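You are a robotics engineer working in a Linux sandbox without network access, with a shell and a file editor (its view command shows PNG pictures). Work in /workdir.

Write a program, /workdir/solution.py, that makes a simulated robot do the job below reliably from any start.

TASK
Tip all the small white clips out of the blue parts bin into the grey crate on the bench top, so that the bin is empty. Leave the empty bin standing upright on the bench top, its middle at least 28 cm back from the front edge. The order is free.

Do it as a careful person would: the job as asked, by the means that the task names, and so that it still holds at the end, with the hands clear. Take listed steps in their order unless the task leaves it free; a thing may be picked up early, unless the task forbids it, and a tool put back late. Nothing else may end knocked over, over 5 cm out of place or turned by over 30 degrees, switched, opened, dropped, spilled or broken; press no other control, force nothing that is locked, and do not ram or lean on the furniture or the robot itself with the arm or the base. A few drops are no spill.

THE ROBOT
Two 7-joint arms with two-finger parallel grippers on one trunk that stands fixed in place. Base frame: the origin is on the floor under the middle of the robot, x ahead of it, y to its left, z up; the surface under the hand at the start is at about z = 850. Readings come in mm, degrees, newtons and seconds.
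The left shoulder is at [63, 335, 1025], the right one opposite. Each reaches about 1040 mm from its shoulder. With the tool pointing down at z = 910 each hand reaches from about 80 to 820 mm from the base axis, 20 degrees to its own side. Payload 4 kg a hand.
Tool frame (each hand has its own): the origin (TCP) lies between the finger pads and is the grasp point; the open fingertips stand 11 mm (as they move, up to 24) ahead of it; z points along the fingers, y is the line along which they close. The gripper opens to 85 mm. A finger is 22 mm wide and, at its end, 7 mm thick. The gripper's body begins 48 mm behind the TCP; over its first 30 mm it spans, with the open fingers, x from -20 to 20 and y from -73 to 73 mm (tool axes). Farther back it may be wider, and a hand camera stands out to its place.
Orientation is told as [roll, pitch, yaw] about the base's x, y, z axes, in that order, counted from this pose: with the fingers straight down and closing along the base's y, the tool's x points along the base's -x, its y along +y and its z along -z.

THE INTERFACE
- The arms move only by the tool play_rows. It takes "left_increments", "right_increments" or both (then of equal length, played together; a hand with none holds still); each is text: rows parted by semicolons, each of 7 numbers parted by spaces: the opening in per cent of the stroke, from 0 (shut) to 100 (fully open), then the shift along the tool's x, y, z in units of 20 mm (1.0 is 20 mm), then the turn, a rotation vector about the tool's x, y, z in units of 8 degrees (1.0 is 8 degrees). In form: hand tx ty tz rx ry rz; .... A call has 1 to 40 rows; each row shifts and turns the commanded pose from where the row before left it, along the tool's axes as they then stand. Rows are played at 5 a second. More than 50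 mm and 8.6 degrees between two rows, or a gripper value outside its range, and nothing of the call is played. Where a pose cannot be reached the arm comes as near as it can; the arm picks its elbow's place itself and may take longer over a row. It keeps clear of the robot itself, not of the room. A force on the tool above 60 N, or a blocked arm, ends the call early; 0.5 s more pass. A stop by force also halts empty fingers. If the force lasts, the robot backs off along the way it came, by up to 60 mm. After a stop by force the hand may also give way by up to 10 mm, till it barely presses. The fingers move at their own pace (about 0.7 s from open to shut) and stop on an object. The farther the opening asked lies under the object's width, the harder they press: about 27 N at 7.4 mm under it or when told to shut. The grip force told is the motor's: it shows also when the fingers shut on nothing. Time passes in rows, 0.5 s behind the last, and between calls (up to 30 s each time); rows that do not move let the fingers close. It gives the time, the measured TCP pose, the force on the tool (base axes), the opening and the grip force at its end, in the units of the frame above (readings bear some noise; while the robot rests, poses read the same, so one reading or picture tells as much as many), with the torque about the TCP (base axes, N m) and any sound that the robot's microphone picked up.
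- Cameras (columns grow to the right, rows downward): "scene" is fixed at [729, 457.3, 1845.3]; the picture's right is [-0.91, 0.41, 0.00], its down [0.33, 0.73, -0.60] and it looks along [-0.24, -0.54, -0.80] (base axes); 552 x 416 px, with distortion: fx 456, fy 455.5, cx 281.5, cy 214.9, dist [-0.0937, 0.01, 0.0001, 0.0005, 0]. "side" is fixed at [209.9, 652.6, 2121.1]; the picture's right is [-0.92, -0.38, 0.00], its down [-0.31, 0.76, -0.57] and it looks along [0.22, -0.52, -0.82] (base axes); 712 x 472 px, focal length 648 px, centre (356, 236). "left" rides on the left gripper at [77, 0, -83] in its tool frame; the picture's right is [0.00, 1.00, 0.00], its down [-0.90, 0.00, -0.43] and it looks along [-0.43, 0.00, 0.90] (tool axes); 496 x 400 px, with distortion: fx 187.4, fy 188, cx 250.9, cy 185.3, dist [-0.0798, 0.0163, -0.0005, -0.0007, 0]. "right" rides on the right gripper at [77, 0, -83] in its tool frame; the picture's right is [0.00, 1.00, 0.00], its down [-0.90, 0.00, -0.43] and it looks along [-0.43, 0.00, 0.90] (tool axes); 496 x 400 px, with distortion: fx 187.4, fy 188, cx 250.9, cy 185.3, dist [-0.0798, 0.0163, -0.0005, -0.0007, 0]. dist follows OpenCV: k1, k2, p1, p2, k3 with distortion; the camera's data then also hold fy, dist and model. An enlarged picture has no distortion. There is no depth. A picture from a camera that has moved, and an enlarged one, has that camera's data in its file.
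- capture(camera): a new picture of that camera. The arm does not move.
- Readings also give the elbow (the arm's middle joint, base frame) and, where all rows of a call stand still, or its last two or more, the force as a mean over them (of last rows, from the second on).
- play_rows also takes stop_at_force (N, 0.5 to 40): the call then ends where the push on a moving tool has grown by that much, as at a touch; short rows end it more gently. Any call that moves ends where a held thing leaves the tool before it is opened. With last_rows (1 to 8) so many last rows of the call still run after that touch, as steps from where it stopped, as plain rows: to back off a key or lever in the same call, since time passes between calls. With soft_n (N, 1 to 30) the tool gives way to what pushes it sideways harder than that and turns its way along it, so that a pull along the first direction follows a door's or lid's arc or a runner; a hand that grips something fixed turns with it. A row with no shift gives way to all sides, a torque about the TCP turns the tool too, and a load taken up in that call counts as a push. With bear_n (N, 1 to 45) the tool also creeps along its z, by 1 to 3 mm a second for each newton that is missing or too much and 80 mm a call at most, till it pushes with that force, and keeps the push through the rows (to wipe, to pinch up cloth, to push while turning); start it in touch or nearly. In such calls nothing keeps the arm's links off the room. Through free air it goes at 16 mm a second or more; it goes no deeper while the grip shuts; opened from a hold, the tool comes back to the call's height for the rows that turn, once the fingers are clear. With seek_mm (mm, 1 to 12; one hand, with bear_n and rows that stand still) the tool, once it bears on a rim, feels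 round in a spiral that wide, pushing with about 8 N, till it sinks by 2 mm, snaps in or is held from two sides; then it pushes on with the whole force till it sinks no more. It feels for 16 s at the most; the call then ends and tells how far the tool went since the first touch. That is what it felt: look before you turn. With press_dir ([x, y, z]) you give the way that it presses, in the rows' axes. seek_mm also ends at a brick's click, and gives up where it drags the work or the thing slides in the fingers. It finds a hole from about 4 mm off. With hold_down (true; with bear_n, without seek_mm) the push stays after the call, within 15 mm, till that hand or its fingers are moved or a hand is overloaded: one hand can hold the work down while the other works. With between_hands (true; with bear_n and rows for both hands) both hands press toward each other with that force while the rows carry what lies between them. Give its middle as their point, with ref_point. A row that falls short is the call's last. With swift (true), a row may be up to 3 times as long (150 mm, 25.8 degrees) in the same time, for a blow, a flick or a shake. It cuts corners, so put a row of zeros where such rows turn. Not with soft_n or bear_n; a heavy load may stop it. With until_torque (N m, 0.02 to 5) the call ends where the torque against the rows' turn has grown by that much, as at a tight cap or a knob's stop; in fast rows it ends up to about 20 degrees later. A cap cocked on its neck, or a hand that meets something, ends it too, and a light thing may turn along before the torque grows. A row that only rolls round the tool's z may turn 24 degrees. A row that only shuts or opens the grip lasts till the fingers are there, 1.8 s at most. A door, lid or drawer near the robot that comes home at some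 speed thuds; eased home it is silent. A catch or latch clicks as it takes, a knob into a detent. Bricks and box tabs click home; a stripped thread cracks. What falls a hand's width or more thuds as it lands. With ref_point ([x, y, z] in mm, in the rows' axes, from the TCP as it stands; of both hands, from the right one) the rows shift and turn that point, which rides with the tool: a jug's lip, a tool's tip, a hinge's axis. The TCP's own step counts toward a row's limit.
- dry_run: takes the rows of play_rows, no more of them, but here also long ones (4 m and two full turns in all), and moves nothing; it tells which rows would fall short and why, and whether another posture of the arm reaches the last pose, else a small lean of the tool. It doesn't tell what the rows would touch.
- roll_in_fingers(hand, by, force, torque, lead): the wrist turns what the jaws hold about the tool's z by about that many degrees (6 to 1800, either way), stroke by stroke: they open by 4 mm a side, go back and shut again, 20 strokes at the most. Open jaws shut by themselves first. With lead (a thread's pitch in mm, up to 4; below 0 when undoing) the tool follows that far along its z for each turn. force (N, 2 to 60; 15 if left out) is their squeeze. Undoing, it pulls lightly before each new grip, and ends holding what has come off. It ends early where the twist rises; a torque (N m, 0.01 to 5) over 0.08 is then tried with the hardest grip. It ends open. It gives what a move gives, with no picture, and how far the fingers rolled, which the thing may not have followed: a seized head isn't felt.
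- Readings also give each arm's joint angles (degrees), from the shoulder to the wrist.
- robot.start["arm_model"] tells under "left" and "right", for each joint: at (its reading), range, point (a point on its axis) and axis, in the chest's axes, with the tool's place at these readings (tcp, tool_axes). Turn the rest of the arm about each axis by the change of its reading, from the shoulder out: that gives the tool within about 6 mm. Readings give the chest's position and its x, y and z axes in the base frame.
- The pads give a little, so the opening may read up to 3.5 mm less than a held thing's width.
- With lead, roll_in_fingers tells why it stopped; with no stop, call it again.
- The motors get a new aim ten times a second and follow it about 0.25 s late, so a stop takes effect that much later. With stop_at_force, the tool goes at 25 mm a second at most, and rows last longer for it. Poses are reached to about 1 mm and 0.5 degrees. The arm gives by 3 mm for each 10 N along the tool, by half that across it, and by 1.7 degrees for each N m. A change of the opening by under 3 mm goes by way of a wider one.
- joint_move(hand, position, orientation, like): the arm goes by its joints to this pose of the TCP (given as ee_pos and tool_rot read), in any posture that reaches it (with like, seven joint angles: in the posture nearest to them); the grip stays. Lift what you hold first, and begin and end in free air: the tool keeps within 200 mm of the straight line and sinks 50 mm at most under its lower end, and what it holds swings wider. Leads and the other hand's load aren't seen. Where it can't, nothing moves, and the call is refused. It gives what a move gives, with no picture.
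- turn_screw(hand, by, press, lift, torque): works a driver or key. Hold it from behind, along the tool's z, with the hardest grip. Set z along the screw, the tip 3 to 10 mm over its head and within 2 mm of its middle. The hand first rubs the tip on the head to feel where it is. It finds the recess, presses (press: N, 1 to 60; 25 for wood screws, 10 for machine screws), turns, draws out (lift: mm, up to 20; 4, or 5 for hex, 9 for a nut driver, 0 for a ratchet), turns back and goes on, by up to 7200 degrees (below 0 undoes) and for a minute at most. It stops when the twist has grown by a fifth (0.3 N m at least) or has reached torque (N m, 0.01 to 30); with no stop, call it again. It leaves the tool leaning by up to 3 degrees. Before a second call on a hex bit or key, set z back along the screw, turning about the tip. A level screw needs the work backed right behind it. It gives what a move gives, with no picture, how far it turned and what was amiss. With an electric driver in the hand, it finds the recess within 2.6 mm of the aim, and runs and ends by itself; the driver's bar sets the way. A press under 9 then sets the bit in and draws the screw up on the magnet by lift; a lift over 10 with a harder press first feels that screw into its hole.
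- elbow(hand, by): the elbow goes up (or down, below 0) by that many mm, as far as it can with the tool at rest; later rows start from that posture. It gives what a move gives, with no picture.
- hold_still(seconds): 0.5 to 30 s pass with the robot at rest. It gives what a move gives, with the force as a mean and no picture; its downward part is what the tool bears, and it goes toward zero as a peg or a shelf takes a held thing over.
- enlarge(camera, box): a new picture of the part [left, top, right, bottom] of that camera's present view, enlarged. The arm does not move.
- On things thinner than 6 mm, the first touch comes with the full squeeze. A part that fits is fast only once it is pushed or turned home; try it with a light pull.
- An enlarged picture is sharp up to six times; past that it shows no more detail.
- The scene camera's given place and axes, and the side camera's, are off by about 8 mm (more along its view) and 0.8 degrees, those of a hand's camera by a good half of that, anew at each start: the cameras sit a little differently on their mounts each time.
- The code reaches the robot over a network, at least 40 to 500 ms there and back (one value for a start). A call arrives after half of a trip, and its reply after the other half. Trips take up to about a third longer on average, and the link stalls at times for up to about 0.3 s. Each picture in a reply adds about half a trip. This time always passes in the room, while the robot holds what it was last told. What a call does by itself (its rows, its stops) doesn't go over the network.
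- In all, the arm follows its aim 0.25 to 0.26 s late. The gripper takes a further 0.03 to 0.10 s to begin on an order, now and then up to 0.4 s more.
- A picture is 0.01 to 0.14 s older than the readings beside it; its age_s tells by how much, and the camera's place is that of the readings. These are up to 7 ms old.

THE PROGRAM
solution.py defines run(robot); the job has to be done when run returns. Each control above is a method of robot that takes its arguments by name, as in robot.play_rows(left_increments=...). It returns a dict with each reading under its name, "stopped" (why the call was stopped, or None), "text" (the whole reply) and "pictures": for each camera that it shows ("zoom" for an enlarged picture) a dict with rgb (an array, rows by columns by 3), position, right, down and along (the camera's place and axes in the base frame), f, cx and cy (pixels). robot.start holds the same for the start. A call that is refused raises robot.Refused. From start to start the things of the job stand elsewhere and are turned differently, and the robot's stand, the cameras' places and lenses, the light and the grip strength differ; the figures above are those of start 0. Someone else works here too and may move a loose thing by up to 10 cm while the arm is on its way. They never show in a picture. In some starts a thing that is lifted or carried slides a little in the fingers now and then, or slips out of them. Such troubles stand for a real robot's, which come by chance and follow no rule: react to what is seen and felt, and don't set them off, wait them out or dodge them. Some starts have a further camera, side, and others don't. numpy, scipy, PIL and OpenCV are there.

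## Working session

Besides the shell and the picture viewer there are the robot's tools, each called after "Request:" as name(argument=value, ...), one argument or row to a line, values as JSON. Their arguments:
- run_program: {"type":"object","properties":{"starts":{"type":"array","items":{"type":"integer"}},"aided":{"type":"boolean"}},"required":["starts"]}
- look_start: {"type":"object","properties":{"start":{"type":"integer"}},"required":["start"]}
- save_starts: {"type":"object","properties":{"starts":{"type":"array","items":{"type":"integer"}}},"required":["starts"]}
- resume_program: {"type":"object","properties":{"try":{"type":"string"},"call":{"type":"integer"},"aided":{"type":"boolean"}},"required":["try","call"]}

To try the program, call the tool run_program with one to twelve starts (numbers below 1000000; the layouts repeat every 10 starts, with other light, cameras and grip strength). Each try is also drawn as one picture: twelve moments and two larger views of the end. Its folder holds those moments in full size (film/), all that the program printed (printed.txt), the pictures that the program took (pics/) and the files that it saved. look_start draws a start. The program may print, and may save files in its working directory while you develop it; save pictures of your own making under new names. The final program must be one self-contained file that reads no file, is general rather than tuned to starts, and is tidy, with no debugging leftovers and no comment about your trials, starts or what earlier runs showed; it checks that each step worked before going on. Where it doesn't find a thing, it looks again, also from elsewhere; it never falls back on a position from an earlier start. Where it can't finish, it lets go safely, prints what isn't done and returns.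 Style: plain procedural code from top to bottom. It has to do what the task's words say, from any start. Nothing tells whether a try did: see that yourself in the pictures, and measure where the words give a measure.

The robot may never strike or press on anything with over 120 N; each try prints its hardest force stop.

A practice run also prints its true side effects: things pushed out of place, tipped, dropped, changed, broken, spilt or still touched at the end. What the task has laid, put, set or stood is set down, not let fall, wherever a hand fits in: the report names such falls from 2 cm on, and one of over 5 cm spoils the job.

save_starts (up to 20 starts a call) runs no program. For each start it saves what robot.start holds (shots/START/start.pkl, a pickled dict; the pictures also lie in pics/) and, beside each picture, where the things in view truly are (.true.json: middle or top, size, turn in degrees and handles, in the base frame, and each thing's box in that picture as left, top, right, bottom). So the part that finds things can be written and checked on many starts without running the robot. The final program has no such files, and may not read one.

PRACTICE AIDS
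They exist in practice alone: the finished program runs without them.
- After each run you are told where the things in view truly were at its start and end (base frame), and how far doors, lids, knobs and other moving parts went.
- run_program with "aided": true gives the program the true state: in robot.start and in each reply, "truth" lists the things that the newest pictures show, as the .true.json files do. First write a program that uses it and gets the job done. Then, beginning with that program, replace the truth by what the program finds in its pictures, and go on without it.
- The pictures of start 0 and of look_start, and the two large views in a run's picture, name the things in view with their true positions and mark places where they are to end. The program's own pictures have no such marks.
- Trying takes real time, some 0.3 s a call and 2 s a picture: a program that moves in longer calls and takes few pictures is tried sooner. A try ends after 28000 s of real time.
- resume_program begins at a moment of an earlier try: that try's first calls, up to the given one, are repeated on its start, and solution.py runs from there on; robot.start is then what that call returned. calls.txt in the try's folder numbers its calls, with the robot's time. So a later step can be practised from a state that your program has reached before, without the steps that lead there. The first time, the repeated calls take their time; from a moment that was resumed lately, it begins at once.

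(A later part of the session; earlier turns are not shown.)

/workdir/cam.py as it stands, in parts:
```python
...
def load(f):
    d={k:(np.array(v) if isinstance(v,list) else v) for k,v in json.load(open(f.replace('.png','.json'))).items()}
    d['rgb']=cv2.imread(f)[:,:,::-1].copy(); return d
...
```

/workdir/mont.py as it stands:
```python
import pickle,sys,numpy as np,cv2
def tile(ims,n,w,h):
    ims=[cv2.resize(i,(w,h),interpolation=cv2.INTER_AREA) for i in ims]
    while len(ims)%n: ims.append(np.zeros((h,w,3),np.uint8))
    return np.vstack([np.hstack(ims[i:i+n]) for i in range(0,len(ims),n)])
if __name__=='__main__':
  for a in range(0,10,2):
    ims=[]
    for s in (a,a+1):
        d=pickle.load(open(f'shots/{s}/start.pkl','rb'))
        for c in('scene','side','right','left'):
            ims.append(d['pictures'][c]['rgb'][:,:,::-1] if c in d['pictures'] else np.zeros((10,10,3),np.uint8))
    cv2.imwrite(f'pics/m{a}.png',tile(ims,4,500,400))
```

```bash
cd /workdir && sed -n 380,760p main.py; cat trace.py; cat tr.sh
```

```text
    return bench


def bin_evidence(view, bench):
    """Per pixel: 1 for blue, -1 for other colours, 0 for the black gripper and for blue beyond the bench top."""
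    evidence = np.clip((view["blue"] - 0.16) / 0.08, -1, 1)
    black = ndimage.maximum_filter((view["grey"] < 0.3) & (view["blue"] < 0.12), 3)
    rows, columns = np.indices(evidence.shape)
    rays = np.dstack([columns, rows, np.ones_like(rows)]) @ inv(view["rays"]).T
    on_bench = view["eye"] + rays * (BENCH_Z - view["eye"][2]) / np.minimum(rays[..., 2:], -1e-6)
    beyond = apply(inv(bench), on_bench)[..., 0] > BENCH_DEPTH - 25
    return np.where(np.where(evidence < 0, black, beyond), 0, evidence)


def bin_match(views, evidences, pose):
    """The blue pixels that a bin at this pose would cover, less the others."""
    masks = [outline(view, apply(pose, FACES)) for view in views]
    return sum((evidence[part] * mask).sum() for evidence, (mask, part) in zip(evidences, masks))


def bin_agreement(views, evidences, pose):
    """How well the bin's outline and the blue in and around it agree: 1 where they are the same."""
    both = either = whole = 0
    for view, evidence in zip(views, evidences):
        mask, part = outline(view, apply(pose, FACES))
        drawn = np.zeros(evidence.shape, bool)
        drawn[part] = mask
        blue = ndimage.binary_fill_holes(evidence > 0)
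        both += (drawn & blue).sum()
        either += (ndimage.maximum_filter(drawn, 25) & blue | drawn & (evidence < 0)).sum()
        whole += drawn.sum()
    return both / max(either, whole / 2, 500)


def find_bin(views, bench):
    """The pose of the bin, upright on the bench, from its outline. None if that fits nowhere."""
    evidences = [bin_evidence(view, bench) for view in views]
    xs, ys = np.arange(60.0, 700.0, 10.0), np.arange(-650.0, 651.0, 10.0)
    votes = sum(ndimage.uniform_filter(sample(view, evidence, apply(bench, grid(xs, ys, z))), 13)
                for view, evidence in zip(views, evidences) for z in (10.0, 50.0, 90.0))
    i, j = np.unravel_index(votes.argmax(), votes.shape)
    x, y, _ = apply(bench, [(xs[i], ys[j], 0)])[0]

    def score(place):
        return bin_match(views, evidences, standing(*place))

    rough = sorted((climb(score, (x, y, yaw), (16, 16, 12), 2) for yaw in range(0, 360, 45)), key=lambda fit: -fit[0])
    starts = rough[0][1], rough[1][1], rough[0][1] + [0, 0, 180]
    pose = standing(*max((climb(score, start, (6, 6, 4), 4) for start in starts), key=lambda fit: fit[0])[1])
    return pose if bin_agreement(views, evidences, pose) > 0.7 else None


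def find_crate(views, bench):
    """The crate's pose, from the edges that its rim makes in the plane of the rim. None if they fit nowhere."""
    cell = 3.0
    xs, ys = np.arange(-60.0, 850.0, cell), np.arange(-800.0, 801.0, cell)
    points, edges = apply(bench, grid(xs, ys, CRATE[2] - 6)), []
    for view in views:
        plain = ndimage.minimum_filter((np.abs(view["blue"]) < 0.1) & (view["grey"] > 0.2), 3).astype(np.float32)
        dx, dy = np.nan_to_num(np.gradient(sample(view, np.log(view["grey"] + 0.1), points, np.nan)))
        slope = np.hypot(dx, dy) + 1e-6
        weight = sample(view, plain, points) / (slope + 0.03) / slope
        edges.append(np.dstack([weight * (dx * dx - dy * dy), weight * 2 * dx * dy]))
    field = cv2.GaussianBlur(np.mean(edges, 0).astype(np.float32), (0, 0), 1.3)
    a, b = np.round((CRATE[:2] / 2 - 9) / cell).astype(int)
    square = grid(np.arange(-290.0, 291.0), np.arange(-290.0, 291.0), 0)
    best, crate = 0.47, None
    for yaw in np.arange(0, 180, 2.5):
        cells = apply(standing(len(xs) / 2, len(ys) / 2, yaw), square).astype(np.float32)
        across = cv2.remap(field @ turn(UP, 2 * yaw)[:2, 0], cells[..., 1], cells[..., 0], cv2.INTER_LINEAR)
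        ends = np.maximum(cv2.blur(across, (2 * b - 8, 5)), 0) ** 0.5
        sides = np.maximum(cv2.blur(-across, (5, 2 * a - 8)), 0) ** 0.5
        total = (np.roll(ends, a, 0) + np.roll(ends, -a, 0) + np.roll(sides, b, 1) + np.roll(sides, -b, 1)) / 4
        if total.max() > best:
            x, y, _ = cells.reshape(-1, 3)[total.argmax()] * cell + [xs[0], ys[0], 0]
            best, crate = total.max(), bench @ standing(x, y, yaw, 0)
    return crate


def shows_clips(view, bin_pose):
    """Whether a pale patch with blue all round it lies on the bin's floor."""
    blue = view["blue"] > 0.17
    pale = (ndimage.binary_fill_holes(blue) & ~blue & (view["grey"] > 0.25)).astype(np.float32)
    floor = grid(np.arange(-116.0, 117.0, 2.0), np.arange(-74.0, 75.0, 2.0), 10.0)
    return ndimage.uniform_filter(sample(view, pale, apply(bin_pose, floor)), 5).max() > 0.5


def bare_cells(views, bench, bin_pose, crate):
    """The cells of the bench top that lie under the bin or look pale, colourless and even in some view."""
    points = apply(bench, CELLS)
    bare = outside_of(bin_pose, points, BIN) < 25
    for view in views:
        grey = view["grey"]
        plain = (ndimage.morphological_gradient(grey, 3) < 0.12 * grey) & (grey > 0.5)
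        plain &= np.ptp(cv2.blur(view["rgb"], (3, 3)), axis=2) < 0.2 * grey
        hidden, part = outline(view, apply(crate, FACES * CRATE / BIN))
        plain[part] &= hidden == 0
        bare |= ndimage.minimum_filter(sample(view, plain.astype(np.float32), points), 3) > 0.5
    return bare


# Moving. The dict "now" holds the arms, the latest readings and where things were last seen.

def posture_of(now, hand):
    return np.array(now["readings"][hand + "_joint angles"])


def rows_through(at, poses, opening, step, angle):
    """Rows that lead the tool through the poses, none longer than step or turning by more than angle."""
    rows = []
    for pose in poses:
        shift, twist = (pose - at)[:3, 3], Rotation.from_matrix(at[:3, :3].T @ pose[:3, :3]).as_rotvec(degrees=True)
        count = int(max(norm(shift) / step, norm(twist) / angle)) + 1
        for axes in at[:3, :3] @ turn(twist, np.arange(count) / count):
            rows.append(" ".join(f"{n:.4f}" for n in (opening, *shift @ axes / count / 20, *twist / count / 8)))
        at = pose
    return rows


def play(robot, now, poses, opening, step=30.0, angle=7.0, **options):
    """Lead the carrying hand through the poses. True if it arrived."""
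    hand = now["carrier"]
    rows = rows_through(tool_pose(now["readings"], hand), poses, opening, step, angle)
    for first in range(0, len(rows), 40):
        now["readings"] = robot.play_rows(**{hand + "_increments": ";".join(rows[first:first + 40])}, **options)
        if now["readings"]["stopped"]:
            return False
    return apart(carrier_pose(now), poses[-1]) < 20


def carrier_pose(now):
    return tool_pose(now["readings"], now["carrier"])


def holds(now):
    return 1.3 < now["readings"][now["carrier"] + "_gripper_width"] < 10


def carry(robot, now, poses, **pace):
    """Lead the shut hand through the poses. True if it arrived with the bin's wall between its fingers."""
    return play(robot, now, poses, SHUT, **pace) and holds(now)


def in_reach(robot, now, poses):
    rows = rows_through(carrier_pose(now), poses, SHUT, np.inf, np.inf)
    return "fall short" not in robot.dry_run(**{now["carrier"] + "_increments": ";".join(rows)})["text"]


def swing_to(robot, now, hand, tool, postures=None):
    """Move a hand by its joints to this pose, in the first posture that the robot accepts. True if it is there."""
    if apart(tool_pose(now["readings"], hand), tool) < 5:
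        return True
    if postures is None:
        postures = postures_for(now["arms"][hand], posture_of(now, hand), tool, now["bench"], now["crate"])
    orientation = Rotation.from_matrix(tool[:3, :3] @ DOWN).as_euler("xyz", degrees=True).tolist()
    for posture in postures:
        try:
            now["readings"] = robot.joint_move(hand=hand, position=tool[:3, 3].tolist(), orientation=orientation,
                                               like=posture.tolist())
        except robot.Refused:
            continue
        return apart(tool_pose(now["readings"], hand), tool) < 20
    return False


def look(robot, *cameras):
    return [view_of(robot.capture(camera=c)["pictures"][c], robot.start["pictures"][c]) for c in cameras]


def look_from_afar(robot):
    return look(robot, *(camera for camera in robot.start["pictures"] if camera not in HANDS))


# The steps of the job

def find_things(robot, now):
    """Find the bench, the bin and the crate: with the hand cameras, else with all, else from other places."""
    bin_pose = crate = None
    for attempt, lookout in enumerate((None, None, (400, 330, 1250), (330, 120, 1300), (440, 200, 1200))):
        for hand in HANDS if lookout else ():
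            tool = pointing(np.multiply(lookout, [1, SIDE[hand], 1]), 0, 15)
            swing_to(robot, now, hand, tool, [now["arms"][hand]["at"]])
        now["views"] = look(robot, *HANDS)
        views = now["views"] + (look_from_afar(robot) if attempt else [])
        if now["bench"] is None:
            now["bench"] = find_bench(now["views"])
        if now["bench"] is not None:
            bin_pose = find_bin(views, now["bench"]) if bin_pose is None else bin_pose
            crate = find_crate(views, now["bench"]) if crate is None else crate
        if bin_pose is not None and crate is not None:
            now.update(bin=bin_pose, crate=crate)
            return True
    return False


def watch_crate(robot, now):
    """Look for the crate with the idle hand's camera, else with the fixed ones too. True if it is seen."""
    views = look(robot, now["watcher"])
    crate = find_crate(views, now["bench"])
    if crate is None:
        crate = find_crate(views + look_from_afar(robot), now["bench"])
    if crate is not None:
        now["crate"] = crate
    return crate is not None


def inspect_bin(robot, now):
    """From over the bin, measure its pose and see whether it is empty. True if it stands where it was expected."""
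    views = look(robot, now["carrier"], now["watcher"])
    seen = find_bin(views, now["bench"])
    if seen is None or apart(seen, now["bin"]) > 60:
        return False
    now["bin"], now["views"] = seen, now["views"] + views[:1]
    now["empty"] = now["tipped"] and not shows_clips(views[0], seen)
    return True


def finished(now):
    return now["empty"] and depth_of(now["bin"], now["bench"]) >= ACCEPTED_DEPTH


def stand_aside(robot, now):
    """Put the idle hand beside the crate, out of the way, with the crate and the bin in its view."""
    side = SIDE[now["watcher"]]
    for gap, yaw in ((380, 38), (330, 25), (330, 10)):
        place = 340, side * max(round(side * now["crate"][1, 3] + gap, -2), 500), 1300
        if swing_to(robot, now, now["watcher"], pointing(place, -side * yaw, 45)):
            return True
    return False


def approach(robot, now):
    """Choose a grip and hover over it. True if the bin is still there."""
    hand = now["carrier"]
    choice = choose_grip(now["arms"][hand], posture_of(now, hand), now["bin"], now["bench"], now["crate"])
    if choice is None:
        print("From where the bin stands, no grip serves to pour.")
        return False
    now["grip"], posture = choice
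    return swing_to(robot, now, hand, backed(now["bin"] @ now["grip"], HOVER), [posture]) and inspect_bin(robot, now)


def pick_up(robot, now):
    """Feel down over the wall, see that the bin hasn't moved, shut and lift. If a step fails, the hand backs off."""
    grasp = now["bin"] @ now["grip"]
    now["bare"] = bare_cells(now["views"], now["bench"], now["bin"], now["crate"])
    if play(robot, now, [backed(grasp, HOVER / 2)], AJAR) and play(robot, now, [grasp], AJAR, stop_at_force=8):
        seen = find_bin(look(robot, now["carrier"], now["watcher"]), now["bench"])
        if (seen is not None and apart(seen, now["bin"]) < 40 and carry(robot, now, [grasp])
                and carry(robot, now, [raised(grasp, 70)], step=10) and carry(robot, now, [raised(grasp, CARRY_HEIGHT)])):
            return True
    let_go(robot, now, backed(grasp, HOVER))
    return False


def let_go(robot, now, hover):
    """Open the fingers where they are, then draw them off to the hovering pose."""
    play(robot, now, [carrier_pose(now)], AJAR)
    play(robot, now, [backed(hover, -HOVER / 2), hover] if carrier_pose(now)[2, 3] < BENCH_Z + 170 else [hover], AJAR)
    play(robot, now, [hover], OPEN)


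def pour(robot, now):
    """Tip the held bin out over the crate and bring it back upright. True if it was tipped all the way."""
    if not watch_crate(robot, now):
        return False
    hand, grip, crate, upright = now["carrier"], now["grip"], now["crate"], carrier_pose(now)
    paths, costs = pours_for(hand, upright @ inv(grip), grip, crate)
    paths = best_paths(now["arms"][hand], posture_of(now, hand), [p @ grip for p in paths], costs, grip, now["bench"], crate)
    path = next((path for path in paths[:8] if in_reach(robot, now, path)), None)
    if path is None:
        return False
    tipped = (carry(robot, now, path[:BRINK + 1]) and watch_crate(robot, now)
              and min(apart(now["crate"] @ standing(0, 0, yaw, 0), crate) for yaw in (0, 180)) < 40
              and carry(robot, now, path[BRINK + 1:], angle=4))
    reached = apart(path, carrier_pose(now)).argmin()
    play(robot, now, [*path[reached::-1], upright], SHUT, step=45, angle=8.4)
    return tipped


def lower(robot, now, down):
    """Lower the bin till it touches, press it level and let go, unless it touched far above the bench top."""
    play(robot, now, [raised(down, -20)], SHUT, step=4, stop_at_force=5)
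    touch = carrier_pose(now)
    if touch[2, 3] > down[2, 3] + 50 and holds(now):
        return False
    if holds(now):
        play(robot, now, [touch] * 10, SHUT, bear_n=12, press_dir=(-UP @ touch[:3, :3]).tolist())
    let_go(robot, now, backed(down, HOVER))
    now["bin"] = down @ inv(now["grip"])
    return True


def set_down(robot, now):
    """Stand the bin on the best free place; if none will do, where it came from."""
    hand, grip, home = now["carrier"], now["grip"], now["bin"] @ now["grip"]
    for _ in range(3):
        if not holds(now):
            break
        watch_crate(robot, now)
        paths, costs = ways_down(carrier_pose(now) @ inv(grip), grip, now["bare"], now["bench"], now["crate"])
        paths = best_paths(now["arms"][hand], posture_of(now, hand), paths, costs, grip, now["bench"], now["crate"])
        if not paths:
            break
        over, near, down = paths[0][:3]
        if carry(robot, now, [over, near]) and lower(robot, now, down):
            return
        play(robot, now, [over], SHUT)
        now["bare"] &= outside_of(down @ inv(grip), apply(now["bench"], CELLS), BIN) > 0
    if not (carry(robot, now, [raised(home, CARRY_HEIGHT)]) and lower(robot, now, home)):
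        let_go(robot, now, backed(home, HOVER))


def run(robot):
    now = dict(arms={hand: arm_of(robot.start, hand) for hand in HANDS}, readings=robot.start,
               bench=None, tipped=False, empty=False)
    if not find_things(robot, now):
        print("Not done: the bench's edge, the bin or the crate was not found. Nothing was touched.")
        return
    now["carrier"], now["watcher"] = HANDS if now["bin"][1, 3] > now["crate"][1, 3] else HANDS[::-1]

    for _ in range(ROUNDS):
        if stand_aside(robot, now) and approach(robot, now) and not finished(now):
            if pick_up(robot, now):
                for _ in range(3):
                    if now["empty"] or not holds(now):
                        break
                    if pour(robot, now):
                        now["tipped"] = True
                        break
                set_down(robot, now)
                inspect_bin(robot, now)
            else:
                print("The bin had moved, was missed or left the fingers.")

        for hand in (now["carrier"], now["watcher"]) if finished(now) else (now["carrier"],):
            swing_to(robot, now, hand, tool_pose(robot.start, hand))
        if not find_things(robot, now):
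            print("Not done: the bin is not seen standing on the bench, or the crate is not seen.")
            return
        if finished(now):
            print(f"Done: the bin is empty and stands {depth_of(now['bin'], now['bench']):.0f} mm from the front edge.")
            return
    print("Not done:", "the bin is too near the front edge." if now["empty"] else "the bin is not seen to be empty.")


# ---- development tracer ----
import pickle as _pk
_job = run
_L = dict(log=[], shots=[], truth=None)
def _thing(n):
    return next((t for t in (_L['truth'] or []) if t['name'] == n), None)
def _note(*a):
    _L['log'].append(' '.join(str(x) for x in a))
class _Spy:
    def __init__(s, r): s.r = r; s.start = r.start; s.Refused = r.Refused; _L['truth'] = r.start.get('truth'); _L['last'] = r.start
    def __getattr__(s, name):
        def call(**k):
            try: rep = getattr(s.r, name)(**k)
            except s.r.Refused as e:
                _note('REFUSED', name, str(e)[:200]); print('REFUSED', name, str(e)[:100]); raise
            if rep.get('truth'): _L['truth'] = rep['truth']
            if 'left_ee_pos' in rep: _L['last'] = rep
            if name in ('capture', 'enlarge'):
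                _L['shots'].append(dict(k=k, pics=rep['pictures'], truth=rep.get('truth'), read={a: b for a, b in _L['last'].items() if a not in ('pictures', 'truth', 'arm_model')}, keys=list(rep), stage=_L.get('stage')))
            elif name == 'dry_run': _note('dry', rep['text'][:150])
            elif name != 'hold_still':
                b = _thing('clips bin')
                _note(name, rep['time'], 'tcp', np.array(rep['left_ee_pos']), 'q', np.array(rep['left_joint angles']), 'w', rep['left_gripper_width'], 'Fz', rep['left_contact_force'][2],
                      b and ('bin', b['centre'], b['yaw'], b['tilt'], 'rel', apply(inv(tool_pose(rep, 'left')), [b['centre']] + b['handles']).round().tolist()), rep['stopped'] or '', rep.get('heard') or '', [a for a in rep if 'reach' in a] or '')
            return rep
        return call
def _wrap(name, show):
    f = globals()[name]
    def g(*a, **k):
        before = _L.get('stage')
        if name in ('pour', 'set_down', 'pick_up', 'inspect_bin', 'watch_crate', 'find_things'): _L['stage'] = (before or '') + '/' + name; _note('>', name)
        r = f(*a, **k); _L['stage'] = before; _note('  ', name, show(r, a)); return r
    globals()[name] = g
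def _err(n, off):
    def show(r, a):
        t = _thing(n)
        if r is None: print('none:', n)
        if r is None or t is None: return r if r is None else (r[:2, 3], heading(r[:, 0]))
        return 'err', r[:2, 3] - t['centre'][:2], round((heading(r[:, 0]) - t['yaw'] + off + (180 if off else 90)) % (360 if off else 180) - (180 if off else 90), 1)
    return show
_wrap('find_bin', _err('clips bin', 90)); _wrap('find_crate', _err('grey crate', 0))
_wrap('bin_agreement', lambda r, a: round(r, 2))
for _n in ('shows_clips', 'pour', 'set_down', 'pick_up', 'stand_aside', 'inspect_bin', 'lower'): _wrap(_n, lambda r, a: r)
for _n in ('watch_crate', 'find_things'): _wrap(_n, lambda r, a: '')
_wrap('best_paths', lambda r, a: (len(r), 'of', len(a[2])))
_wrap('choose_grip', lambda r, a: r and (r[0][:3, 3], r[0][:3, 2] * 100, r[1]))
def run(robot):
    np.set_printoptions(precision=0, suppress=True, linewidth=250)
    try: _job(_Spy(robot))
    finally:
        open('trace.txt', 'w').write('\n'.join(_L['log']) + '\n'); _pk.dump(dict(shots=_L['shots'], start=robot.start), open('shots.pkl', 'wb'))
sed -e 's/np.float64//g; s/array//g; s/ q \[[^]]*\]//; s/  */ /g; s/\.0\b//g; s/stopped in row/STOP row/; s/(left hand): //' $1/trace.txt | grep -v '^ watch\|^> watch\|^ find_things\|^dry every' | cut -c1-${2:-200}
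```

```bash
cd /workdir && ls runs | tr '\n' ' '; echo; bash tr.sh runs/008_start9 230 | head -90
```

```text
002_start0 003_start0 004_start1 004_start10 004_start2 004_start3 004_start4 004_start5 004_start6 004_start7 004_start8 004_start9 006_start0 007_start1 007_start2 007_start3 007_start4 007_start5 007_start6 007_start7 007_start8 007_start9 008_start11 008_start12 008_start13 008_start14 008_start15 008_start17 008_start18 008_start20 008_start6 008_start9 
> find_things
 bin_agreement 0.82
 find_bin ('err', ([ 7., -9.]), (1))
 find_crate ('err', ([ 0., -4.]), (-1))
joint_move 15.4 tcp [ 370. 71. 1231.] w 85.2 Fz 1.1 ('bin', [668, 66, 912], 67, 0, 'rel', [[-298, -5, 319], [-404, -50, 316]]) 
 stand_aside True
 choose_grip (([ 0., -74., 95.]), ([ 34., 0., -94.]), ([ 14., 34., -38., 61., 29., 73., -25.]))
joint_move 25.8 tcp [ 597. 10. 1095.] w 85.2 Fz 0.3 ('bin', [668, 66, 912], 67, 0, 'rel', [[-20, -79, 188], [89, -77, 224]]) 
> inspect_bin
 bin_agreement 0.89
 find_bin ('err', ([3., 1.]), (-1))
 inspect_bin True
> pick_up
play_rows 27.6 tcp [ 615. 10. 1021.] w 47.3 Fz 0.5 ('bin', [668, 66, 912], 67, 0, 'rel', [[-14, -73, 111], [95, -74, 148]]) 
play_rows 31.6 tcp [642. -0. 945.] w 47.3 Fz 0.3 ('bin', [668, 66, 912], 67, 0, 'rel', [[-14, -71, 31], [94, -73, 67]]) 
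 bin_agreement 0.96
 find_bin ('err', ([29., 41.]), (-91))
play_rows 33 tcp [642. -0. 945.] w 47.3 Fz -0.7 ('bin', [668, 66, 912], 67, 0, 'rel', [[-14, -71, 31], [94, -73, 67]]) 
play_rows 34.9 tcp [ 592. 23. 1096.] w 47.3 Fz 0.3 ('bin', [668, 66, 912], 67, 0, 'rel', [[-13, -71, 191], [95, -73, 227]]) 
play_rows 35.8 tcp [ 591. 22. 1095.] w 85.1 Fz 0 ('bin', [668, 66, 912], 67, 0, 'rel', [[-12, -73, 189], [96, -75, 225]]) 
 pick_up False
joint_move 44.6 tcp [ 369. 71. 1231.] w 85.1 Fz -0.7 ('bin', [668, 66, 912], 67, 0, 'rel', [[-299, -4, 319], [-404, -49, 316]]) 
> find_things
 bin_agreement 0.79
 find_bin ('err', ([ 6., -10.]), (1))
 find_crate ('err', ([ 3., -5.]), (-1))
 stand_aside True
 choose_grip (([ 0., -74., 95.]), ([ 34., 0., -94.]), ([ 14., 34., -38., 61., 29., 73., -26.]))
joint_move 56.4 tcp [ 596. 8. 1096.] w 85.1 Fz 0 ('bin', [668, 66, 912], 67, 0, 'rel', [[-20, -80, 188], [89, -78, 224]]) 
> inspect_bin
 bin_agreement 0.89
 find_bin ('err', ([3., 1.]), (-1))
 inspect_bin True
> pick_up
play_rows 58.2 tcp [ 616. 10. 1019.] w 47.3 Fz -0.1 ('bin', [668, 66, 912], 67, 0, 'rel', [[-14, -72, 109], [94, -74, 146]]) 
play_rows 62 tcp [639. -2. 946.] w 47.3 Fz 1 ('bin', [668, 66, 912], 67, 0, 'rel', [[-14, -74, 31], [95, -77, 68]]) 
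 bin_agreement 0.96
 find_bin ('err', ([ 2., 11.]), (-1))
play_rows 63.9 tcp [640. 1. 946.] w 2.7 Fz 3.8 ('bin', [669, 67, 913], 67, 0, 'rel', [[-12, -72, 31], [96, -73, 68]]) 
play_rows 65.9 tcp [ 641. 1. 1014.] w 2.7 Fz -3.5 ('bin', [670, 65, 943], 66, 3, 'rel', [[-23, -72, 66], [85, -71, 101]]) 
play_rows 67.4 tcp [ 643. -0. 1096.] w 0 Fz 0.3 ('bin', [659, 11, 916], 50, 2, 'rel', [[-53, -15, 173], [51, 18, 208]]) thud 
play_rows 68.8 tcp [ 642. -0. 1095.] w 47.1 Fz 0.6 ('bin', [662, 17, 912], 49, 0, 'rel', [[-53, -23, 176], [50, 11, 211]]) 
play_rows 69.8 tcp [ 591. 22. 1096.] w 47.1 Fz -0.2 ('bin', [662, 17, 912], 49, 0, 'rel', [[0, -23, 196], [104, 10, 231]]) 
play_rows 71.1 tcp [ 590. 22. 1096.] w 85 Fz -0.7 ('bin', [662, 17, 912], 49, 0, 'rel', [[1, -25, 196], [104, 8, 230]]) 
 pick_up False
joint_move 80 tcp [ 369. 71. 1232.] w 85 Fz 0.4 ('bin', [662, 17, 912], 49, 0, 'rel', [[-290, -55, 321], [-376, -131, 319]]) 
> find_things
 bin_agreement 0.76
 find_bin ('err', ([ 6., -12.]), (-1))
 find_crate ('err', ([ 3., -4.]), (-1))
 stand_aside True
 choose_grip (([ 0., 74., 108.]), ([ 64., -0., -77.]), ([ 20., 20., 15., 90., -41., 44., 59.]))
joint_move 87.3 tcp [ 641. 129. 1081.] w 85 Fz 0.5 ('bin', [662, 17, 912], 49, 0, 'rel', [[-40, 69, 187], [49, 68, 258]]) 
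> inspect_bin
 bin_agreement 0.87
 find_bin ('err', ([8., 3.]), (0))
 inspect_bin True
> pick_up
play_rows 89.4 tcp [ 679. 110. 1018.] w 46.9 Fz 0.6 ('bin', [662, 17, 912], 49, 0, 'rel', [[-31, 82, 113], [59, 82, 183]]) 
play_rows 93.4 tcp [719. 74. 958.] w 46.9 Fz 0.3 ('bin', [662, 17, 912], 49, 0, 'rel', [[-34, 80, 32], [56, 80, 103]]) 
 bin_agreement 0.87
 find_bin ('err', ([2., 6.]), (2.5))
play_rows 95.4 tcp [718. 76. 959.] w 3.3 Fz 1.3 ('bin', [667, 23, 913], 49, 0, 'rel', [[-33, 73, 33], [56, 73, 106]]) 
play_rows 97.4 tcp [ 718. 75. 1028.] w 3.3 Fz -3.5 ('bin', [668, 24, 979], 49, 2, 'rel', [[-34, 72, 35], [55, 71, 107]]) 
play_rows 98.6 tcp [ 720. 75. 1106.] w 3.3 Fz -4.3 ('bin', [669, 24, 1057], 49, 2, 'rel', [[-35, 71, 35], [55, 72, 107]]) 
 pick_up True
> pour
 find_crate ('err', ([ 9., -8.]), (-1))
 best_paths (5, 'of', 20)
play_rows 103.3 tcp [ 590. -149. 1214.] w 3.3 Fz -3.8 ('bin', [585, -122, 1130], 16, 65, 'rel', [[-35, 72, 38], [57, 72, 106]]) 
 find_crate ('err', ([7., 1.]), (1.5))
play_rows 110.8 tcp [ 461. -276. 1133.] w 3.3 Fz -3.4 ('bin', [512, -210, 1105], -115, 125, 'rel', [[-30, 73, 40], [66, 72, 102]]) thud, thud, thud, thud 
play_rows 116.8 tcp [ 719. 76. 1105.] w 3.3 Fz -3.6 ('bin', [675, 20, 1047], 49, 8, 'rel', [[-34, 72, 46], [63, 71, 105]]) 
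 pour True
> set_down
 find_crate ('err', ([ 9., -8.]), (-1))
 best_paths (166, 'of', 177)
play_rows 119.7 tcp [ 703. 135. 1025.] w 3.3 Fz -3.6 ('bin', [657, 79, 968], 49, 8, 'rel', [[-35, 72, 46], [64, 71, 106]]) 
play_rows 122.8 tcp [703. 136. 984.] w 2.7 Fz -1.8 ('bin', [657, 80, 926], 49, 6, 'rel', [[-36, 72, 47], [60, 72, 109]]) STOP row 12 the force on the tool changed by as much as was asked; the commanded pose now lies on the row's l
play_rows 125.4 tcp [703. 136. 968.] w 3.4 Fz 7.5 ('bin', [653, 82, 912], 49, 0, 'rel', [[-39, 73, 42], [51, 73, 113]]) 
play_rows 128 tcp [703. 136. 967.] w 46.8 Fz 1.1 ('bin', [653, 83, 912], 49, 0, 'rel', [[-39, 71, 42], [51, 71, 113]]) 
play_rows 129.9 tcp [ 625. 205. 1075.] w 46.8 Fz 0.1 ('bin', [653, 83, 912], 49, 0, 'rel', [[-26, 76, 189], [63, 75, 261]]) 
play_rows 130.7 tcp [ 627. 205. 1080.] w 84.9 Fz 0.8 ('bin', [653, 83, 912], 49, 0, 'rel', [[-30, 74, 193], [59, 74, 264]]) 
 lower True
 set_down None
> inspect_bin
 bin_agreement 0.9
 find_bin ('err', ([9., 6.]), (-0.5))
 shows_clips False
 inspect_bin True
```

```bash
cd /workdir && for r in 008_start17 008_start11 008_start6; do echo == $r; bash tr.sh runs/$r 230 | grep -A9 '^> pick_up' | grep -v agreement | head -48; done; cat runs/008_start9/calls.txt | cut -c1-150 | head -60
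```

```text
== 008_start17
> pick_up
play_rows 27.7 tcp [ 464. 173. 1017.] w 47.4 Fz 0.6 ('bin', [495, 234, 912], -114, 0, 'rel', [[4, -69, 104], [-111, -70, 101]]) 
play_rows 31.5 tcp [465. 172. 937.] w 47.4 Fz 0.4 ('bin', [495, 234, 912], -114, 0, 'rel', [[3, -69, 25], [-112, -69, 22]]) 
 find_bin ('err', ([9., 2.]), (0))
play_rows 33.1 tcp [463. 172. 936.] w 3 Fz 0.4 ('bin', [495, 236, 913], -114, 0, 'rel', [[4, -72, 23], [-110, -72, 21]]) 
play_rows 35.3 tcp [ 463. 174. 1006.] w 3 Fz -4.4 ('bin', [495, 238, 981], -113, 2, 'rel', [[4, -72, 24], [-110, -72, 23]]) 
play_rows 36.6 tcp [ 464. 171. 1084.] w 0 Fz -1 ('bin', [471, 159, 913], -102, 0, 'rel', [[11, 9, 171], [-101, 31, 169]]) 
play_rows 38 tcp [ 464. 171. 1084.] w 47.3 Fz -0.1 ('bin', [471, 160, 912], -102, 0, 'rel', [[11, 9, 172], [-101, 32, 169]]) 
play_rows 38.7 tcp [ 463. 173. 1097.] w 47.3 Fz -0.2 ('bin', [471, 160, 912], -102, 0, 'rel', [[13, 8, 185], [-100, 30, 182]]) 
--
> pick_up
play_rows 62.5 tcp [ 451. 94. 1018.] w 47.3 Fz -0.2 ('bin', [471, 160, 912], -102, 0, 'rel', [[4, -69, 106], [-110, -67, 103]]) 
play_rows 66.3 tcp [450. 94. 935.] w 47.3 Fz 0.1 ('bin', [471, 160, 912], -102, 0, 'rel', [[5, -69, 23], [-110, -65, 21]]) 
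 find_bin ('err', ([-4., 7.]), (-0.5))
play_rows 68 tcp [451. 95. 936.] w 3.3 Fz 1 ('bin', [472, 164, 913], -103, 0, 'rel', [[4, -72, 23], [-111, -71, 21]]) 
play_rows 70.1 tcp [ 453. 97. 1005.] w 2.7 Fz -4.2 ('bin', [473, 165, 978], -103, 3, 'rel', [[4, -72, 26], [-110, -72, 23]]) 
play_rows 71.4 tcp [ 452. 96. 1085.] w 2.7 Fz -3.2 ('bin', [474, 165, 1059], -104, 2, 'rel', [[5, -72, 26], [-111, -72, 23]]) 
 pick_up True
> pour
== 008_start11
> pick_up
play_rows 23.6 tcp [ 477. 289. 1017.] w 46.9 Fz 0.3 ('bin', [589, 259, 912], 79, 0, 'rel', [[8, -116, 105], [6, -231, 102]]) 
play_rows 27.4 tcp [477. 288. 935.] w 46.9 Fz 0.4 ('bin', [589, 259, 912], 79, 0, 'rel', [[7, -116, 23], [6, -231, 20]]) 
 find_bin ('err', ([1., 5.]), (0))
play_rows 29.4 tcp [478. 290. 936.] w 3.4 Fz 0.7 ('bin', [589, 259, 913], 79, 0, 'rel', [[9, -115, 24], [8, -229, 24]]) 
play_rows 31.4 tcp [ 480. 290. 1006.] w 0.1 Fz 0.7 ('bin', [593, 258, 912], 79, 0, 'rel', [[10, -118, 94], [10, -232, 91]]) 
play_rows 32.6 tcp [ 479. 291. 1005.] w 47 Fz 0.2 ('bin', [593, 258, 912], 79, 0, 'rel', [[10, -119, 92], [10, -233, 88]]) 
play_rows 34 tcp [ 477. 288. 1096.] w 47 Fz -0.8 ('bin', [593, 258, 912], 79, 0, 'rel', [[8, -119, 184], [8, -233, 182]]) 
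play_rows 34.8 tcp [ 478. 289. 1096.] w 85.3 Fz 0.6 ('bin', [593, 258, 912], 79, 0, 'rel', [[8, -119, 184], [9, -233, 181]]) 
--
> pick_up
play_rows 47.3 tcp [ 481. 287. 1016.] w 47.2 Fz 0.6 ('bin', [593, 258, 912], 79, 0, 'rel', [[7, -115, 104], [7, -230, 102]]) 
play_rows 51.1 tcp [480. 287. 936.] w 47.2 Fz -0.9 ('bin', [593, 258, 912], 79, 0, 'rel', [[7, -116, 25], [7, -230, 22]]) 
 find_bin ('err', ([-2., 7.]), (179.5))
play_rows 52.5 tcp [480. 287. 937.] w 47.2 Fz -0.5 ('bin', [593, 258, 912], 79, 0, 'rel', [[7, -116, 25], [7, -230, 23]]) 
play_rows 54.3 tcp [ 480. 286. 1096.] w 47.2 Fz 0.1 ('bin', [593, 258, 912], 79, 0, 'rel', [[6, -116, 184], [6, -230, 181]]) 
play_rows 55.1 tcp [ 481. 286. 1095.] w 85.2 Fz -0.5 ('bin', [593, 258, 912], 79, 0, 'rel', [[7, -115, 183], [8, -229, 180]]) 
 pick_up False
joint_move 58.8 tcp [ 337. 166. 1231.] w 85.2 Fz 0.1 ('bin', [593, 258, 912], 79, 0, 'rel', [[-256, 91, 319], [-368, 69, 316]]) 
--
> pick_up
play_rows 71.8 tcp [ 549. 190. 1020.] w 47.3 Fz -0.4 ('bin', [593, 258, 912], 79, 0, 'rel', [[-10, -76, 112], [98, -78, 148]]) 
play_rows 75.6 tcp [575. 184. 947.] w 47.3 Fz -0.2 ('bin', [593, 258, 912], 79, 0, 'rel', [[-10, -76, 33], [98, -78, 70]]) 
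 find_bin ('err', ([-5., 5.]), (-1))
play_rows 77.5 tcp [575. 185. 944.] w 2.9 Fz 0.7 ('bin', [592, 256, 913], 78, 0, 'rel', [[-9, -72, 31], [99, -73, 68]]) 
play_rows 79.7 tcp [ 576. 185. 1015.] w 2.9 Fz -3.4 ('bin', [594, 254, 981], 78, 2, 'rel', [[-9, -72, 32], [100, -71, 70]]) 
play_rows 80.9 tcp [ 575. 186. 1095.] w 2.9 Fz -3.3 ('bin', [592, 255, 1062], 78, 2, 'rel', [[-9, -71, 32], [99, -72, 70]]) 
 pick_up True
> pour
== 008_start6
> pick_up
play_rows 29.1 tcp [ 526. 216. 1020.] w 47.3 Fz 0 ('bin', [564, 142, 912], -83, 0, 'rel', [[-9, 78, 111], [-116, 80, 70]]) 
play_rows 32.9 tcp [551. 221. 945.] w 47.3 Fz -0.4 ('bin', [564, 142, 912], -83, 0, 'rel', [[-7, 80, 33], [-114, 83, -9]]) 
 find_bin ('err', ([7., 1.]), (0.5))
play_rows 35 tcp [553. 220. 945.] w 3.2 Fz 3 ('bin', [563, 148, 913], -84, 0, 'rel', [[-9, 72, 32], [-116, 72, -9]]) 
play_rows 37.2 tcp [ 554. 220. 1014.] w 18 Fz -4 ('bin', [566, 172, 941], -79, 24, 'rel', [[-18, 50, 71], [-126, 61, 30]]) 
play_rows 38.5 tcp [ 554. 220. 1015.] w 46.2 Fz 0 ('bin', [557, 185, 912], -99, 0, 'rel', [[-36, 36, 96], [-139, 7, 55]]) 
play_rows 40 tcp [ 496. 213. 1097.] w 46.2 Fz -0.4 ('bin', [557, 185, 912], -99, 0, 'rel', [[-9, 34, 194], [-112, 5, 153]]) 
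play_rows 41.4 tcp [ 499. 214. 1096.] w 85.1 Fz 0.2 ('bin', [557, 185, 912], -99, 0, 'rel', [[-11, 36, 191], [-114, 7, 151]]) 
--
> pick_up
play_rows 63.4 tcp [ 566. 266. 1017.] w 47 Fz -0.3 ('bin', [557, 185, 912], -99, 0, 'rel', [[4, 82, 105], [-111, 82, 102]]) 
play_rows 67.5 tcp [568. 265. 936.] w 47 Fz -0.4 ('bin', [557, 185, 912], -99, 0, 'rel', [[2, 81, 23], [-112, 81, 20]]) 
 find_bin ('err', ([ 6., -4.]), (178))
play_rows 69.2 tcp [568. 265. 936.] w 47 Fz 0 ('bin', [557, 185, 912], -99, 0, 'rel', [[2, 81, 23], [-112, 81, 20]]) 
play_rows 71.1 tcp [ 566. 264. 1094.] w 47 Fz 0.5 ('bin', [557, 185, 912], -99, 0, 'rel', [[3, 78, 183], [-112, 77, 180]]) 
play_rows 72 tcp [ 566. 265. 1097.] w 85.3 Fz -1.1 ('bin', [557, 185, 912], -99, 0, 'rel', [[5, 81, 184], [-109, 81, 182]]) 
 pick_up False
joint_move 79.8 tcp [ 356. 122. 1231.] w 85.3 Fz -0.9 ('bin', [557, 185, 912], -99, 0, 'rel', [[-200, 62, 320], [-88, 81, 316]]) 
--
> pick_up
play_rows 92.5 tcp [ 567. 265. 1017.] w 46.9 Fz 0.4 ('bin', [557, 185, 912], -99, 0, 'rel', [[3, 81, 104], [-112, 81, 101]]) 
play_rows 96.4 tcp [567. 267. 935.] w 46.9 Fz -0.4 ('bin', [557, 185, 912], -99, 0, 'rel', [[4, 83, 23], [-111, 83, 20]]) 
 find_bin ('err', ([ 6., -12.]), (-180))
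play_rows 98.1 tcp [566. 267. 935.] w 46.9 Fz 0.4 ('bin', [557, 185, 912], -99, 0, 'rel', [[4, 83, 23], [-111, 83, 20]]) 
play_rows 100 tcp [ 566. 267. 1097.] w 46.9 Fz -0.9 ('bin', [557, 185, 912], -99, 0, 'rel', [[2, 83, 185], [-112, 82, 182]]) 
play_rows 101.4 tcp [ 566. 266. 1096.] w 85.4 Fz 0.2 ('bin', [557, 185, 912], -99, 0, 'rel', [[4, 80, 185], [-110, 80, 182]]) 
 pick_up False
joint_move 109.2 tcp [ 356. 122. 1231.] w 85.4 Fz -1.1 ('bin', [557, 185, 912], -99, 0, 'rel', [[-201, 64, 319], [-88, 82, 316]]) 
--
> pick_up
play_rows 122.4 tcp [ 567. 266. 1014.] w 47.1 Fz 0.1 ('bin', [557, 185, 912], -99, 0, 'rel', [[3, 82, 102], [-112, 81, 99]]) 
play_rows 126.2 tcp [567. 266. 939.] w 47.1 Fz -0.4 ('bin', [557, 185, 912], -99, 0, 'rel', [[2, 81, 27], [-112, 81, 24]]) 
 find_bin ('err', ([ 6., -12.]), (-180))
play_rows 127.8 tcp [567. 266. 939.] w 47.1 Fz 0.3 ('bin', [557, 185, 912], -99, 0, 'rel', [[2, 81, 27], [-112, 80, 24]]) 
play_rows 129.7 tcp [ 565. 266. 1096.] w 47.1 Fz 0 ('bin', [557, 185, 912], -99, 0, 'rel', [[5, 81, 184], [-109, 81, 180]]) 
play_rows 130.6 tcp [ 566. 266. 1096.] w 85.3 Fz 0.1 ('bin', [557, 185, 912], -99, 0, 'rel', [[3, 81, 184], [-111, 82, 181]]) 
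 pick_up False
joint_move 138.4 tcp [ 356. 122. 1231.] w 85.3 Fz 0.5 ('bin', [557, 185, 912], -99, 0, 'rel', [[-201, 64, 319], [-88, 82, 316]]) 
--
> pick_up
play_rows 151.6 tcp [ 567. 265. 1017.] w 47 Fz -0.3 ('bin', [557, 185, 912], -99, 0, 'rel', [[4, 81, 105], [-111, 82, 102]]) 
play_rows 155.5 tcp [568. 268. 935.] w 47 Fz 0.2 ('bin', [557, 185, 912], -99, 0, 'rel', [[3, 83, 23], [-111, 84, 19]]) 
 find_bin ('err', ([ 9., -12.]), (-180))
play_rows 157.2 tcp [568. 268. 935.] w 47 Fz 0.7 ('bin', [557, 185, 912], -99, 0, 'rel', [[3, 83, 23], [-111, 84, 20]]) 
play_rows 159.1 tcp [ 567. 267. 1096.] w 47 Fz -0.3 ('bin', [557, 185, 912], -99, 0, 'rel', [[4, 82, 184], [-111, 82, 182]]) 
play_rows 160 tcp [ 566. 266. 1096.] w 85.2 Fz -0.4 ('bin', [557, 185, 912], -99, 0, 'rel', [[4, 80, 185], [-110, 81, 182]]) 
 pick_up False
1 0.1 s capture
2 0.2 s capture
3 15.4 s joint_move
4 25.8 s joint_move
5 25.9 s capture
6 26.1 s capture
7 27.6 s play_rows
8 31.6 s play_rows
9 31.7 s capture
10 31.9 s capture
11 33.0 s play_rows
12 34.9 s play_rows
13 35.8 s play_rows
14 44.6 s joint_move
15 44.8 s capture
16 44.9 s capture
17 56.4 s joint_move
18 56.5 s capture
19 56.7 s capture
20 58.2 s play_rows
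21 62.0 s play_rows
22 62.1 s capture
23 62.3 s capture
24 63.9 s play_rows
25 65.9 s play_rows
26 67.4 s play_rows
27 68.8 s play_rows
28 69.8 s play_rows
29 71.1 s play_rows
30 80.0 s joint_move
31 80.1 s capture
32 80.3 s capture
33 87.3 s joint_move
34 87.5 s capture
35 87.7 s capture
36 89.4 s play_rows
37 93.4 s play_rows
38 93.5 s capture
39 93.7 s capture
40 95.4 s play_rows
41 97.4 s play_rows
42 98.6 s play_rows
43 98.7 s capture
44 99.7 s dry_run
45 103.3 s play_rows
46 103.5 s capture
47 110.8 s play_rows
48 116.8 s play_rows
49 117.0 s capture
50 119.7 s play_rows
51 122.8 s play_rows
52 125.4 s play_rows
53 128.0 s play_rows
54 129.9 s play_rows
55 130.7 s play_rows
56 130.8 s capture
57 131.0 s capture
58 136.4 s joint_move
59 150.8 s joint_move
60 150.9 s capture
```

```bash
cd /workdir && ls runs/008_start9; cat v3.py; python3 - <<'E'
import pickle
d=pickle.load(open('runs/008_start9/shots.pkl','rb'))
for i,s in enumerate(d['shots']): print(i,s['k'],s['stage'])
print([t for t in d['shots'][4]['truth'] if t['name']=='clips bin'])
E
```

```text
calls.txt
film
film.png
pics
printed.txt
shots.pkl
solution.py
trace.txt
from main import *
import pickle,sys
from mont import tile
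ims=[]
for run,want in [a.split(':') for a in sys.argv[1:]]:
    D=pickle.load(open('runs/'+run+'/shots.pkl','rb')); n=0
    for i,s in enumerate(D['shots']):
        if 'left' in s['pics'] and str(s['stage'])==want.split(',')[0]:
            if str(n) in want.split(',')[1:]:
                im=s['pics']['left']['rgb'][:,:,::-1].copy(); cv2.putText(im,'%s %d %s'%(run,i,s['stage']),(5,15),0,0.5,(0,255,255),1); ims.append(im)
            n+=1
cv2.imwrite('pics/v.png',tile(ims,4,496,400))
0 {'camera': 'left'} /find_things
1 {'camera': 'right'} /find_things
2 {'camera': 'left'} /inspect_bin
3 {'camera': 'right'} /inspect_bin
4 {'camera': 'left'} /pick_up
5 {'camera': 'right'} /pick_up
6 {'camera': 'left'} /find_things
7 {'camera': 'right'} /find_things
8 {'camera': 'left'} /inspect_bin
9 {'camera': 'right'} /inspect_bin
10 {'camera': 'left'} /pick_up
11 {'camera': 'right'} /pick_up
12 {'camera': 'left'} /find_things
13 {'camera': 'right'} /find_things
14 {'camera': 'left'} /inspect_bin
15 {'camera': 'right'} /inspect_bin
16 {'camera': 'left'} /pick_up
17 {'camera': 'right'} /pick_up
18 {'camera': 'right'} /pour/watch_crate
19 {'camera': 'right'} /pour/watch_crate
20 {'camera': 'right'} /set_down/watch_crate
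21 {'camera': 'left'} /inspect_bin
22 {'camera': 'right'} /inspect_bin
23 {'camera': 'left'} /find_things
24 {'camera': 'right'} /find_things
[{'name': 'clips bin', 'centre': [668.0, 66.0, 912.0], 'size': [150.0, 235.0, 125.0], 'yaw': 67.0, 'tilt': 0, 'foot_top_z': [850.0, 975.0], 'handles': [[773.0, 21.0, 915.0]]}]
```

```bash
cd /workdir && cat > v4.py <<'E'
from main import *
import pickle,sys
from mont import tile
ims=[]
for run in sys.argv[1:]:
    D=pickle.load(open('runs/'+run+'/shots.pkl','rb')); S=D['shots']
    k=next(i for i,s in enumerate(S) if s['stage']=='/pour/watch_crate')
    for i in (k-2,k-1,k,k+1):
        s=S[i]; c=s['k']['camera']; im=s['pics'][c]['rgb'][:,:,::-1].copy(); cv2.putText(im,'%s %d %s'%(run,i,s['stage']),(5,15),0,0.5,(0,255,255),1); ims.append(im)
cv2.imwrite('pics/v.png',tile(ims,4,496,400))
E
python3 v4.py 008_start9 008_start13 008_start17
```

```text
(no output)
```

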